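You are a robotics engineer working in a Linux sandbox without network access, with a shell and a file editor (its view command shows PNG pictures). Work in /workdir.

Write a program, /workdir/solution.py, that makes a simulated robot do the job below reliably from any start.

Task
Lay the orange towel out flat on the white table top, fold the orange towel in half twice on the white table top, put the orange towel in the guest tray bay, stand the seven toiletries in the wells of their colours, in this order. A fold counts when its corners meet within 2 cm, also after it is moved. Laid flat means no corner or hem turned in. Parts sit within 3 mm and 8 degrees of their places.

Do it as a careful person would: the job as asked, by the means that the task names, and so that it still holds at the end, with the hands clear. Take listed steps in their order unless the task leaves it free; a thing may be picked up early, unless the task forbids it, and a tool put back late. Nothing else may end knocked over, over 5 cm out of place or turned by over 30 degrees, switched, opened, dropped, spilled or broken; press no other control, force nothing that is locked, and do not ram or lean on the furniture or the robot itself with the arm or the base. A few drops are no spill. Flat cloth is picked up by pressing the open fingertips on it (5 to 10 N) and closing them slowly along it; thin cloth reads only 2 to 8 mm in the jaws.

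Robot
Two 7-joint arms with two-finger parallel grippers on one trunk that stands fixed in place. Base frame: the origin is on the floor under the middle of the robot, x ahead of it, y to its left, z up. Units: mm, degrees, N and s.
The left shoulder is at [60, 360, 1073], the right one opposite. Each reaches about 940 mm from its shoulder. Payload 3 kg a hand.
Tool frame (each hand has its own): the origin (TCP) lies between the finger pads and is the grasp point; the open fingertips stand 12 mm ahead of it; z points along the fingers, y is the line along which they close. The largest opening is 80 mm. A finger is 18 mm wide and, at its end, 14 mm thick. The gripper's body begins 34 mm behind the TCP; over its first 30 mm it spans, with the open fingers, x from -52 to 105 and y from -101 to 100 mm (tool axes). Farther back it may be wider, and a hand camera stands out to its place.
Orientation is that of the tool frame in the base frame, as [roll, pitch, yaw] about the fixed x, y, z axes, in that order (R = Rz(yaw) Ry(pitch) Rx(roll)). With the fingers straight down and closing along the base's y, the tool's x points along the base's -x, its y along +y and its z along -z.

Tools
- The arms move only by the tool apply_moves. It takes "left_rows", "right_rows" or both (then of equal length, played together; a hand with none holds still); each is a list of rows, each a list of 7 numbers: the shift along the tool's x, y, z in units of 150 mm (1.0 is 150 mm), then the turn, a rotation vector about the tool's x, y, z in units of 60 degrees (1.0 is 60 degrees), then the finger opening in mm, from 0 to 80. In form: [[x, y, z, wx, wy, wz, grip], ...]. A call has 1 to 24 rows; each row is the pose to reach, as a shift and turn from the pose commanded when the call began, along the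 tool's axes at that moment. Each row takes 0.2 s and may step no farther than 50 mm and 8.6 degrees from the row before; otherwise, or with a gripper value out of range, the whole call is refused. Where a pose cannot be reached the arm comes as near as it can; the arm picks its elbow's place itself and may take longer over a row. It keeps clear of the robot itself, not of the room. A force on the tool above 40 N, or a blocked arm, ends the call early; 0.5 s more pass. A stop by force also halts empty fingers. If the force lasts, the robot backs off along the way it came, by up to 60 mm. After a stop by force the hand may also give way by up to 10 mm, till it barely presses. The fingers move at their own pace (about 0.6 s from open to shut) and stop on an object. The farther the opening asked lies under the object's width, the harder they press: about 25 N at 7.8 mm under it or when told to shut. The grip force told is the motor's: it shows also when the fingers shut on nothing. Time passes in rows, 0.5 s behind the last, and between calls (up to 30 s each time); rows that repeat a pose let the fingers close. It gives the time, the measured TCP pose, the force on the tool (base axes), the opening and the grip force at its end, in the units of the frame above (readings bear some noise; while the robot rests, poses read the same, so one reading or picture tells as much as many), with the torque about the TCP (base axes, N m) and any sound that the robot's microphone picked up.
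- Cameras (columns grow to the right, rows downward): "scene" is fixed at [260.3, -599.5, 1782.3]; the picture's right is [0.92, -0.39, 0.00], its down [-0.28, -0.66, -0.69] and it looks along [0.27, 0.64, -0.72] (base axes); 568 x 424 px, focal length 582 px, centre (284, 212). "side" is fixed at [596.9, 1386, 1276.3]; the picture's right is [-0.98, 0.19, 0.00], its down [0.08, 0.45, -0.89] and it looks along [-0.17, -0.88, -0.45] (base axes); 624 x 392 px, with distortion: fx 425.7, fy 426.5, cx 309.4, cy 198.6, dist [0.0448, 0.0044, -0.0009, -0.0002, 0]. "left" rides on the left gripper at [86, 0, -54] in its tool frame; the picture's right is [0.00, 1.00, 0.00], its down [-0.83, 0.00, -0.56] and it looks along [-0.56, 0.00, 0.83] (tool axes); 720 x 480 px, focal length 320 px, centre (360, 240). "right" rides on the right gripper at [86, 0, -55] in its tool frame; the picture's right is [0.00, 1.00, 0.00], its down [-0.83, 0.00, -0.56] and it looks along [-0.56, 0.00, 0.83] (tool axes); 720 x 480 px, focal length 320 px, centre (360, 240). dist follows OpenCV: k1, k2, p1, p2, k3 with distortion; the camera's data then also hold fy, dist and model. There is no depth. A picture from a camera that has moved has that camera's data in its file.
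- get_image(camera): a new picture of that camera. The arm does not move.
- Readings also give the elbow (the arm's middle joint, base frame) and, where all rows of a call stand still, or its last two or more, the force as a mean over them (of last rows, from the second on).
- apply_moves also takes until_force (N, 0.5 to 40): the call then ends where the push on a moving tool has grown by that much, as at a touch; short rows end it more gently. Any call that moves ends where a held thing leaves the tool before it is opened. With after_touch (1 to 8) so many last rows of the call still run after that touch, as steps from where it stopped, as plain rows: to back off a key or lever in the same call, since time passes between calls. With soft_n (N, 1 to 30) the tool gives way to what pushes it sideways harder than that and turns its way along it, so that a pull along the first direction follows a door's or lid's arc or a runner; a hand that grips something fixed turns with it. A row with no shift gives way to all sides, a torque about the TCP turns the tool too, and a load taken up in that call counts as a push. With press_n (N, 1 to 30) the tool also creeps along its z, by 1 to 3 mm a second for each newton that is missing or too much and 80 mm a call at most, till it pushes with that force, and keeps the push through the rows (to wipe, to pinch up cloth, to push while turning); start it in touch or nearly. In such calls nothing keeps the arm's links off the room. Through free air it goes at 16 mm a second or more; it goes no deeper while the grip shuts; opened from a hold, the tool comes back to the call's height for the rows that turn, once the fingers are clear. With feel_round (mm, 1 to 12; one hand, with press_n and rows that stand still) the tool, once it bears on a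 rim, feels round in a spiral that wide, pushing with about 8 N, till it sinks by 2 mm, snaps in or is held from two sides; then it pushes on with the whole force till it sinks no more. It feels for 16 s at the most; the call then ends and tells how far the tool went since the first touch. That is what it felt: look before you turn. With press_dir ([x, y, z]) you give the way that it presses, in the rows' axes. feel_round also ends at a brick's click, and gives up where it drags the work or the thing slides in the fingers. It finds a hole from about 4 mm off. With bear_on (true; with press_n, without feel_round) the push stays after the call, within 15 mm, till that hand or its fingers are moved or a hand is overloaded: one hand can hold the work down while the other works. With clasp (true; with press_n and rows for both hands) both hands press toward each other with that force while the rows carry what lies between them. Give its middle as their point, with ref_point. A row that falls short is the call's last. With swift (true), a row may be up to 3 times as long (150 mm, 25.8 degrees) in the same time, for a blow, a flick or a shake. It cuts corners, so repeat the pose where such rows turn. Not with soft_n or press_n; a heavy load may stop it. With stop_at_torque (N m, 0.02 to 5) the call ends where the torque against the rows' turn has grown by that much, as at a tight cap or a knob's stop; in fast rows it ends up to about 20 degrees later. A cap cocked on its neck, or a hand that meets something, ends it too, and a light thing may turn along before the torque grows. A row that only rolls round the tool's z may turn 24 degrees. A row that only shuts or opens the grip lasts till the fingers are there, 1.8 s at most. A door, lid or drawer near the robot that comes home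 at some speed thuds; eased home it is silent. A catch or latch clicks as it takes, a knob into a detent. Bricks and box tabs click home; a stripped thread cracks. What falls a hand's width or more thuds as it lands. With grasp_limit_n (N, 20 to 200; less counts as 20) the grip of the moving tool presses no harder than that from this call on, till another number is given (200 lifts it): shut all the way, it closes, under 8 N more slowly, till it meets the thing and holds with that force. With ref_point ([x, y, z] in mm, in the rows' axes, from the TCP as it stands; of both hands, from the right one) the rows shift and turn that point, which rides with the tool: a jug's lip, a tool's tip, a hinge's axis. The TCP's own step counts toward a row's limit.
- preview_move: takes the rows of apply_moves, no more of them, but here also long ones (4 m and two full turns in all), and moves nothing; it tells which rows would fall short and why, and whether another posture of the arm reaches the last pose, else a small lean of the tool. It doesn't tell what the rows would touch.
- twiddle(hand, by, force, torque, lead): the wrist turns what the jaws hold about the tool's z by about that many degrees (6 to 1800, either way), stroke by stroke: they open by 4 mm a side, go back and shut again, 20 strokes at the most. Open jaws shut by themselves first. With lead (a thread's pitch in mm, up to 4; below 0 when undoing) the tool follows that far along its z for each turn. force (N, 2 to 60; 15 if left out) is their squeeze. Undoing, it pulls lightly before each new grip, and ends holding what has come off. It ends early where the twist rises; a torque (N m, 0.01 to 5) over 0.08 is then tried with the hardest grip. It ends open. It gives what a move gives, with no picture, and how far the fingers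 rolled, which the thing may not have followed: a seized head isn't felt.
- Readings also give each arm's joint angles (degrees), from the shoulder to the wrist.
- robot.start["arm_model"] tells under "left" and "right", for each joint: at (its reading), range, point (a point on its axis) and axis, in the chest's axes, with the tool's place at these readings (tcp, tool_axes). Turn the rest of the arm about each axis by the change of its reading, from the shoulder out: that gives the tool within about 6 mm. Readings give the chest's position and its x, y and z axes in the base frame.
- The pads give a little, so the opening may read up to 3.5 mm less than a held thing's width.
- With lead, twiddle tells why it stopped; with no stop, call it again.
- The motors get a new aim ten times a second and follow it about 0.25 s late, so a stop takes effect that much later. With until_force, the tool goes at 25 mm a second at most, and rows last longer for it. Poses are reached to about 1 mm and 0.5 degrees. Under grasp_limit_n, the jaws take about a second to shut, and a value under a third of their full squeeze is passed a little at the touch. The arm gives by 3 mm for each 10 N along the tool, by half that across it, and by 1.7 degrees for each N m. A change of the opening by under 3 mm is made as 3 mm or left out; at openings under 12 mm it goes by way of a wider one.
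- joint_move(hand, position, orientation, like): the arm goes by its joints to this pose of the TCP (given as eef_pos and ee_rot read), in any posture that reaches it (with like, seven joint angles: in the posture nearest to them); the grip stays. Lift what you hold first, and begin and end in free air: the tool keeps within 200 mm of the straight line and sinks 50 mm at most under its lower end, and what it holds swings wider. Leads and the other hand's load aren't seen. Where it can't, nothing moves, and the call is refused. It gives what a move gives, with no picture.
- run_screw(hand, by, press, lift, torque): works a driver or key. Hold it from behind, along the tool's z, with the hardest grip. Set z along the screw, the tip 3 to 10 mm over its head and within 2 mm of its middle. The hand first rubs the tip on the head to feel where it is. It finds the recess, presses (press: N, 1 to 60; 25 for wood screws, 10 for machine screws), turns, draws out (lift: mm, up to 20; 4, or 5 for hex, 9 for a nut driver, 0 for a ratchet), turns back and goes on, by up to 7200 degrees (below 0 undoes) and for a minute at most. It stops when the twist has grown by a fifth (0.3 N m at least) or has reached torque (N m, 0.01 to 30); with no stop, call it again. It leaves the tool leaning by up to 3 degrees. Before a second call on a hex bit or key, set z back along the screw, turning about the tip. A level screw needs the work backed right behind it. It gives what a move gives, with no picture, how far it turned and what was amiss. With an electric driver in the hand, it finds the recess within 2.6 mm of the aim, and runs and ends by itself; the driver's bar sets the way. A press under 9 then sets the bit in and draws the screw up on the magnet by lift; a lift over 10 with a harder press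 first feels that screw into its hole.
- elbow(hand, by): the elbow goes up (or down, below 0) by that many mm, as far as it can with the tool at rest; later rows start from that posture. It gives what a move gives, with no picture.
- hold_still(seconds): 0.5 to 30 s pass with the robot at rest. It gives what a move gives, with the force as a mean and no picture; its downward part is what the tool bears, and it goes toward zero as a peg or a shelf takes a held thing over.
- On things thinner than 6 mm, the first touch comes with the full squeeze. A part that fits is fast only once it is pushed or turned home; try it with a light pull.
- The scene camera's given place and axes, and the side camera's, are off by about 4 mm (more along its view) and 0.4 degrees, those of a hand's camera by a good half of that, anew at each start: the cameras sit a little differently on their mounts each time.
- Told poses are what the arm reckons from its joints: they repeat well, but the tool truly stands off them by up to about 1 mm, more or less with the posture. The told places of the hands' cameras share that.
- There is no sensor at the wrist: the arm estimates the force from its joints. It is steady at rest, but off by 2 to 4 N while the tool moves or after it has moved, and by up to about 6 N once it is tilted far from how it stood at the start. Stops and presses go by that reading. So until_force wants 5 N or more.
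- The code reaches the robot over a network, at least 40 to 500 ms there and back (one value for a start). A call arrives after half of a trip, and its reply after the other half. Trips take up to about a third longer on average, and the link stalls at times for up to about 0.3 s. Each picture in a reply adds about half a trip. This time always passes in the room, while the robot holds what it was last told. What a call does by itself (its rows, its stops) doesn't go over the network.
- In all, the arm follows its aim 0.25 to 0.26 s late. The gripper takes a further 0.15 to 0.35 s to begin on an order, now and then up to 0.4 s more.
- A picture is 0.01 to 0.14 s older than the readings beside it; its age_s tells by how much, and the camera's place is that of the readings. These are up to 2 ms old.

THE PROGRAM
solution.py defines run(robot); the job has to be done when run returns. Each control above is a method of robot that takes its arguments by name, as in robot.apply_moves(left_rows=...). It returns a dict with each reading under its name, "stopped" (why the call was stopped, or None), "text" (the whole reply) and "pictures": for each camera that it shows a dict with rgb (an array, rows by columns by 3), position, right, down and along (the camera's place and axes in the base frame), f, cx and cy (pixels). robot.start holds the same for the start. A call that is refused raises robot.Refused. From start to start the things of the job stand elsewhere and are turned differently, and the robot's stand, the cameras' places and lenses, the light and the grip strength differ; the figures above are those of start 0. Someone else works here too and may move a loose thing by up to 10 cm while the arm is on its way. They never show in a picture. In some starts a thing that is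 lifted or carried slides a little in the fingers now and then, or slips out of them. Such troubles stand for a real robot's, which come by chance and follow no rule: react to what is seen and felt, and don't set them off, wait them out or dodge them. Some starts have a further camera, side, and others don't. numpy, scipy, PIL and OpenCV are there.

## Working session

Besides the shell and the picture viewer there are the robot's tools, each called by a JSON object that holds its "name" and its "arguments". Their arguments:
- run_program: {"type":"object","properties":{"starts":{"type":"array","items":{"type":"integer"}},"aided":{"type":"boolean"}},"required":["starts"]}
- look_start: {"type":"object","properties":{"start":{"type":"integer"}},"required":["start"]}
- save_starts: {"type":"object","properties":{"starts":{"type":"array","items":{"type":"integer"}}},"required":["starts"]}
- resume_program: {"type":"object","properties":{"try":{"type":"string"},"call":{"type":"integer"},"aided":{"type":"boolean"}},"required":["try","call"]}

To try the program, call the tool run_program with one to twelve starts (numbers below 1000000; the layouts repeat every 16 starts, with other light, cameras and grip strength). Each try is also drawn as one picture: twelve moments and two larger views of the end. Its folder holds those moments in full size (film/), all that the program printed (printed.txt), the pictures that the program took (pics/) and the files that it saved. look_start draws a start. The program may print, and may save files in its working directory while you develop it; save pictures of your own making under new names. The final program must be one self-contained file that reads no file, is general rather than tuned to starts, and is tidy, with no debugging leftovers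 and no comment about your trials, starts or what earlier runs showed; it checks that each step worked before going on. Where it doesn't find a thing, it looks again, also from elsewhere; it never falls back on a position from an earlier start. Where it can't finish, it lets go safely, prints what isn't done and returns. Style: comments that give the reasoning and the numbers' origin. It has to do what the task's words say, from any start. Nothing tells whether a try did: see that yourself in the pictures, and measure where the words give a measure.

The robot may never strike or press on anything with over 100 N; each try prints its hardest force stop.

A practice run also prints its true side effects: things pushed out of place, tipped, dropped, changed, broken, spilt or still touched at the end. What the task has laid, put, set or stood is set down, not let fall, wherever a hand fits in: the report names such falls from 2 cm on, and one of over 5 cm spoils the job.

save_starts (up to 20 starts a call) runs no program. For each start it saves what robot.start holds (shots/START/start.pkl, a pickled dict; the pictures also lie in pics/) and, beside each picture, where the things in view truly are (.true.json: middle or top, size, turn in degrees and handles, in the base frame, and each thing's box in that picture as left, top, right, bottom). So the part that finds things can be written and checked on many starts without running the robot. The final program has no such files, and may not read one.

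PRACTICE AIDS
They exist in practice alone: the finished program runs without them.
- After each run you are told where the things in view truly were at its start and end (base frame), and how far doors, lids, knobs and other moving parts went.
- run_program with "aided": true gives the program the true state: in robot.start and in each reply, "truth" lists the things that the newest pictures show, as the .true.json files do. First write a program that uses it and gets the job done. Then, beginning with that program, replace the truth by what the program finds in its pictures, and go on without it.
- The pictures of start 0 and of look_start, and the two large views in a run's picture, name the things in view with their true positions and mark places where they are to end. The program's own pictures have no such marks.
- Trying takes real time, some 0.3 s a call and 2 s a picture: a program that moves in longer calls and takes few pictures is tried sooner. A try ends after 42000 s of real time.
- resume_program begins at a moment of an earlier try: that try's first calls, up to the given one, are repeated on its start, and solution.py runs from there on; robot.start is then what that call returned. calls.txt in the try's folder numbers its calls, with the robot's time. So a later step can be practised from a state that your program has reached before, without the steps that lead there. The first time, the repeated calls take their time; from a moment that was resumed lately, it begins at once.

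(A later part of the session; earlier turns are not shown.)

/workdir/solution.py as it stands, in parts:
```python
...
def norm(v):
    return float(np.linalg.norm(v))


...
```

```bash
cd /workdir && cmp solution.py runs/089_start240/solution.py && cmp solution.py runs/088_start206/solution.py && echo "solution.py is the tried one"; python3 - <<'E'
import numpy as np
K={219:[[611,-257],[614,-255],[605,-251],[608,-254]],220:[[659,-232],[662,-244],[661,-247],[652,-243]],221:[[557,-261],[562,-258],[551,-248],[556,-252]],240:[[557,156],[553,161],[551,158],[554,161]]}
for s,k in K.items():
    k=np.array(k,float); print(s,'%.0f'%np.linalg.norm(k[:,None]-k,axis=-1).max(),end=' | ')
E
echo; for d in runs/089_start*; do echo $d $(awk '{print $4}' $d/calls.txt | sort | uniq -c | tr -s ' \n' ' '); done
python3 - <<'E'
import glob,cv2,numpy as np
fs=[f for f in sorted(glob.glob('/workdir/runs/08[89]_start*/film.png')) if not any(s in f for s in ('207','216','220'))]
ims=[]
for f in fs:
    im=cv2.imread(f); row=np.hstack([im[200:400,640:],im[400:600]])
    row=np.hstack([row[:,i*320+26:i*320+294] for i in range(6)]).copy()
    cv2.putText(row,f.split('start')[1][:3],(4,190),0,.7,(0,255,255),2); ims.append(row)
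cv2.imwrite('/tmp/last_a.png',np.vstack(ims[:7])); cv2.imwrite('/tmp/last_b.png',np.vstack(ims[7:])); print(len(ims))
E
```

```text
solution.py is the tried one
219 10 | 220 15 | 221 15 | 240 6 | 
runs/089_start219 198 apply_moves 44 get_image 1 hold_still 1 joint_move
runs/089_start220 498 apply_moves 84 get_image 1 hold_still 7 joint_move
runs/089_start221 213 apply_moves 45 get_image 1 hold_still
runs/089_start240 236 apply_moves 1 elbow 55 get_image 1 hold_still 7 joint_move
13
```

View /workdir/runs/089_start220/film.png

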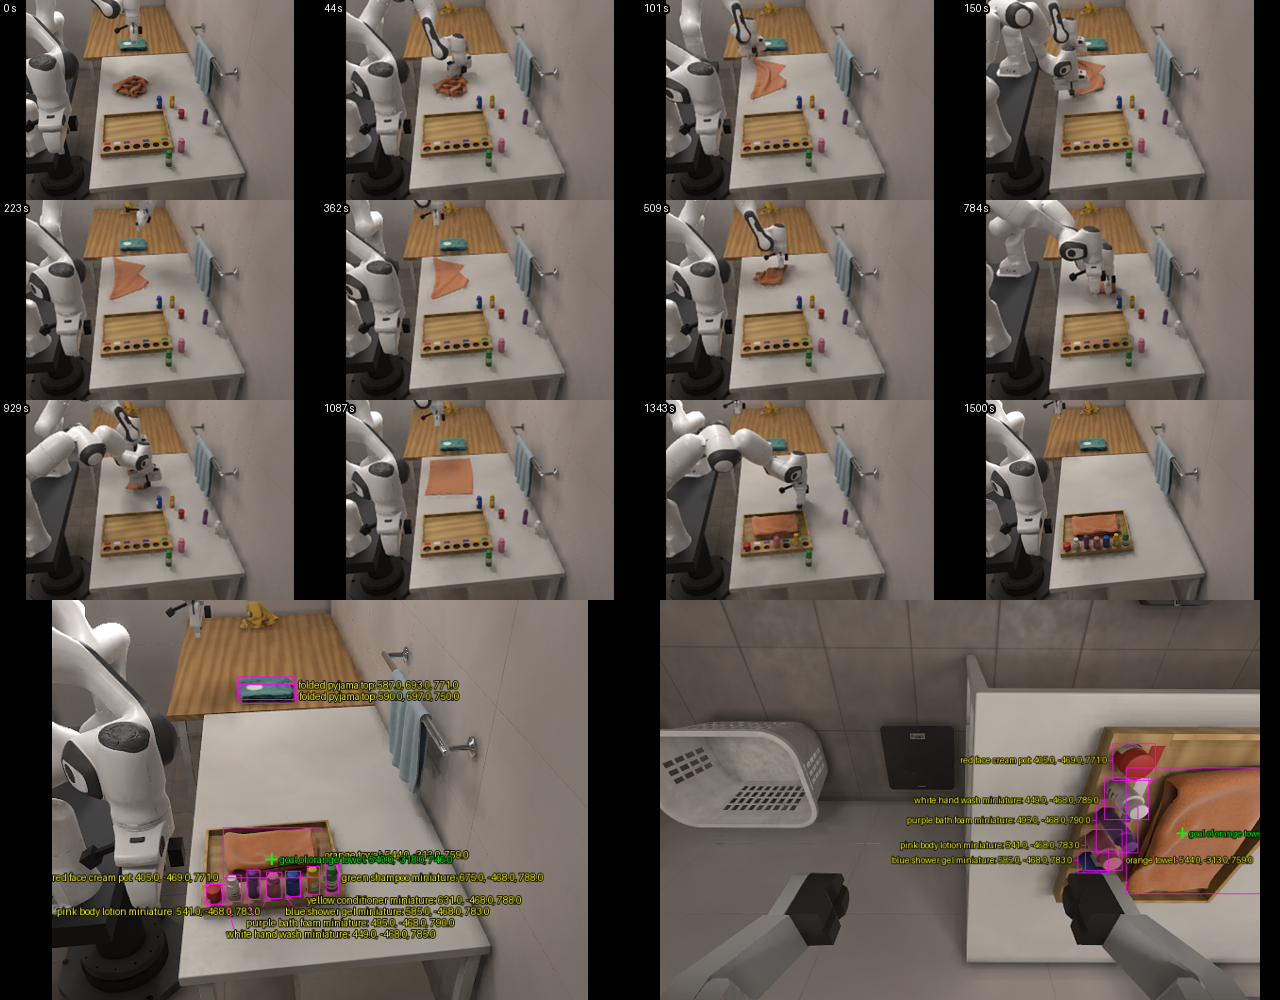

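View /tmp/last_a.png

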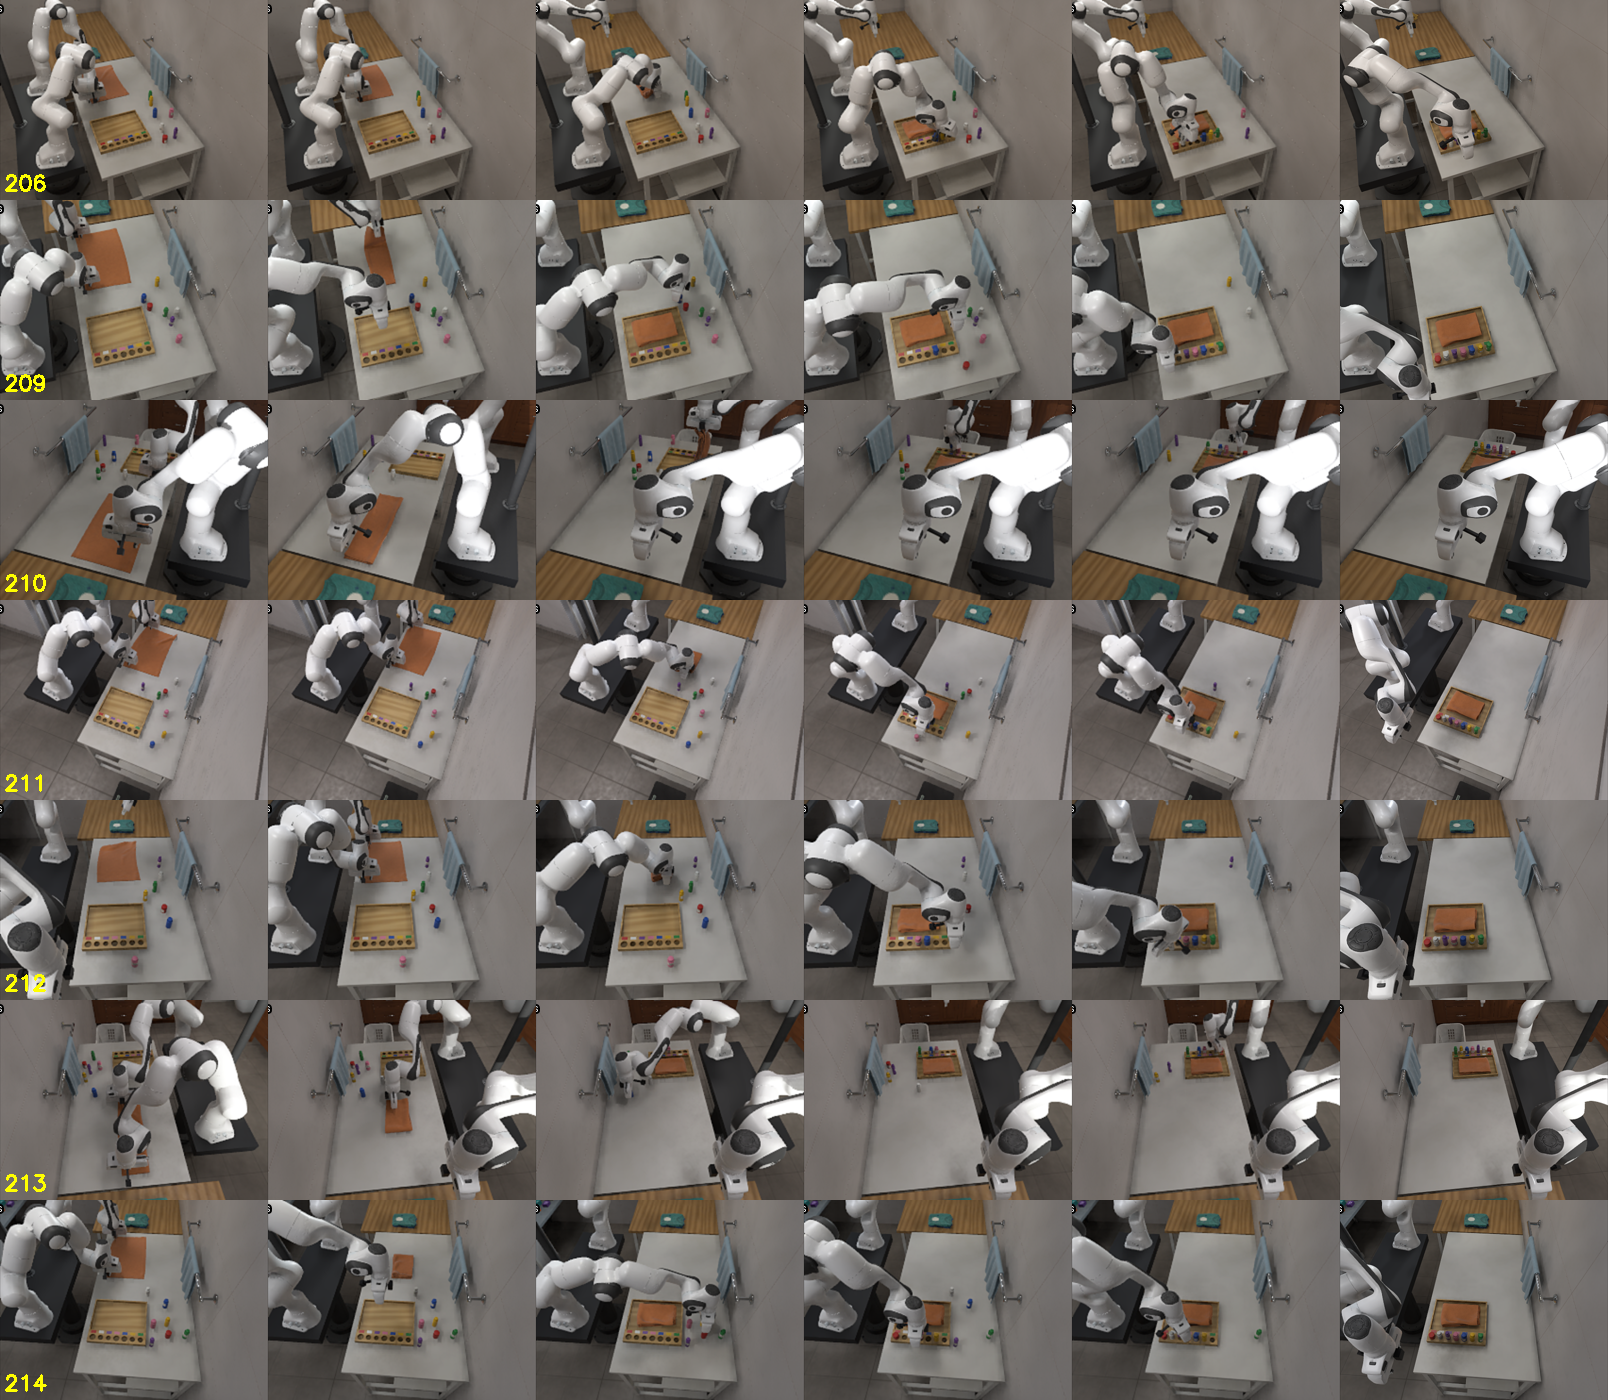

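View /tmp/last_b.png

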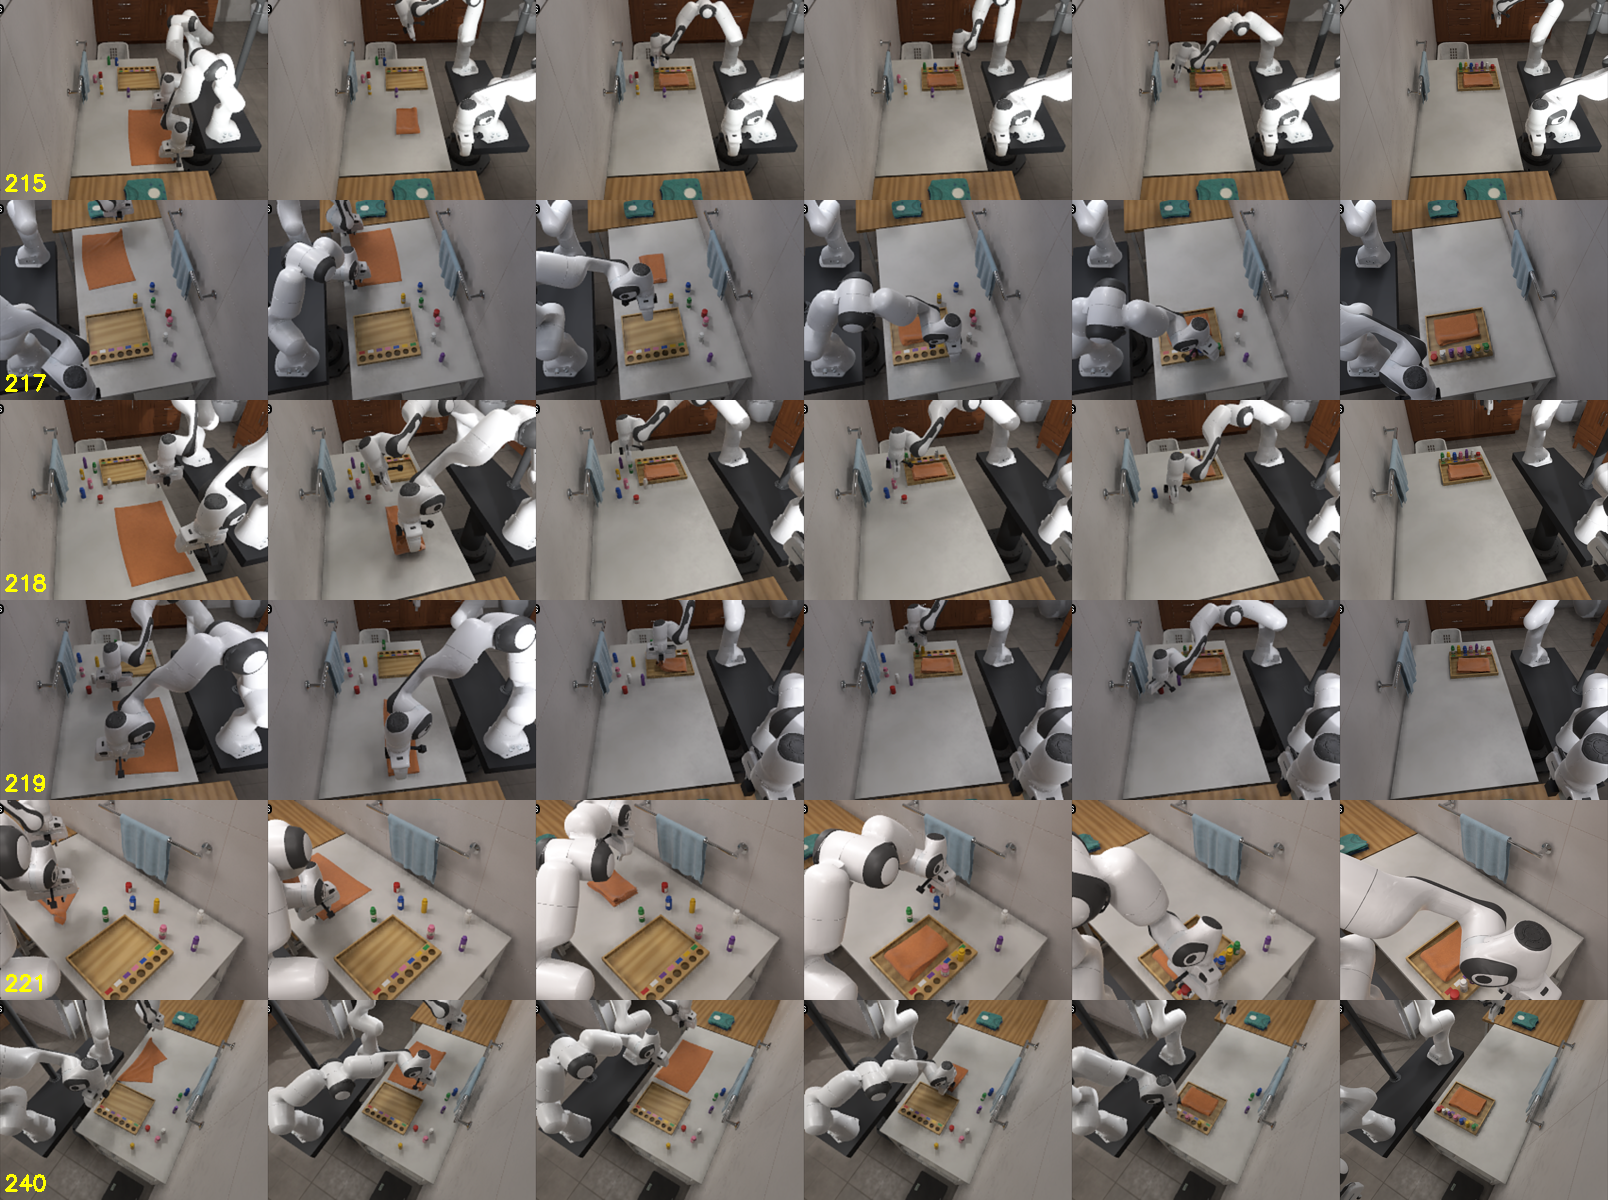

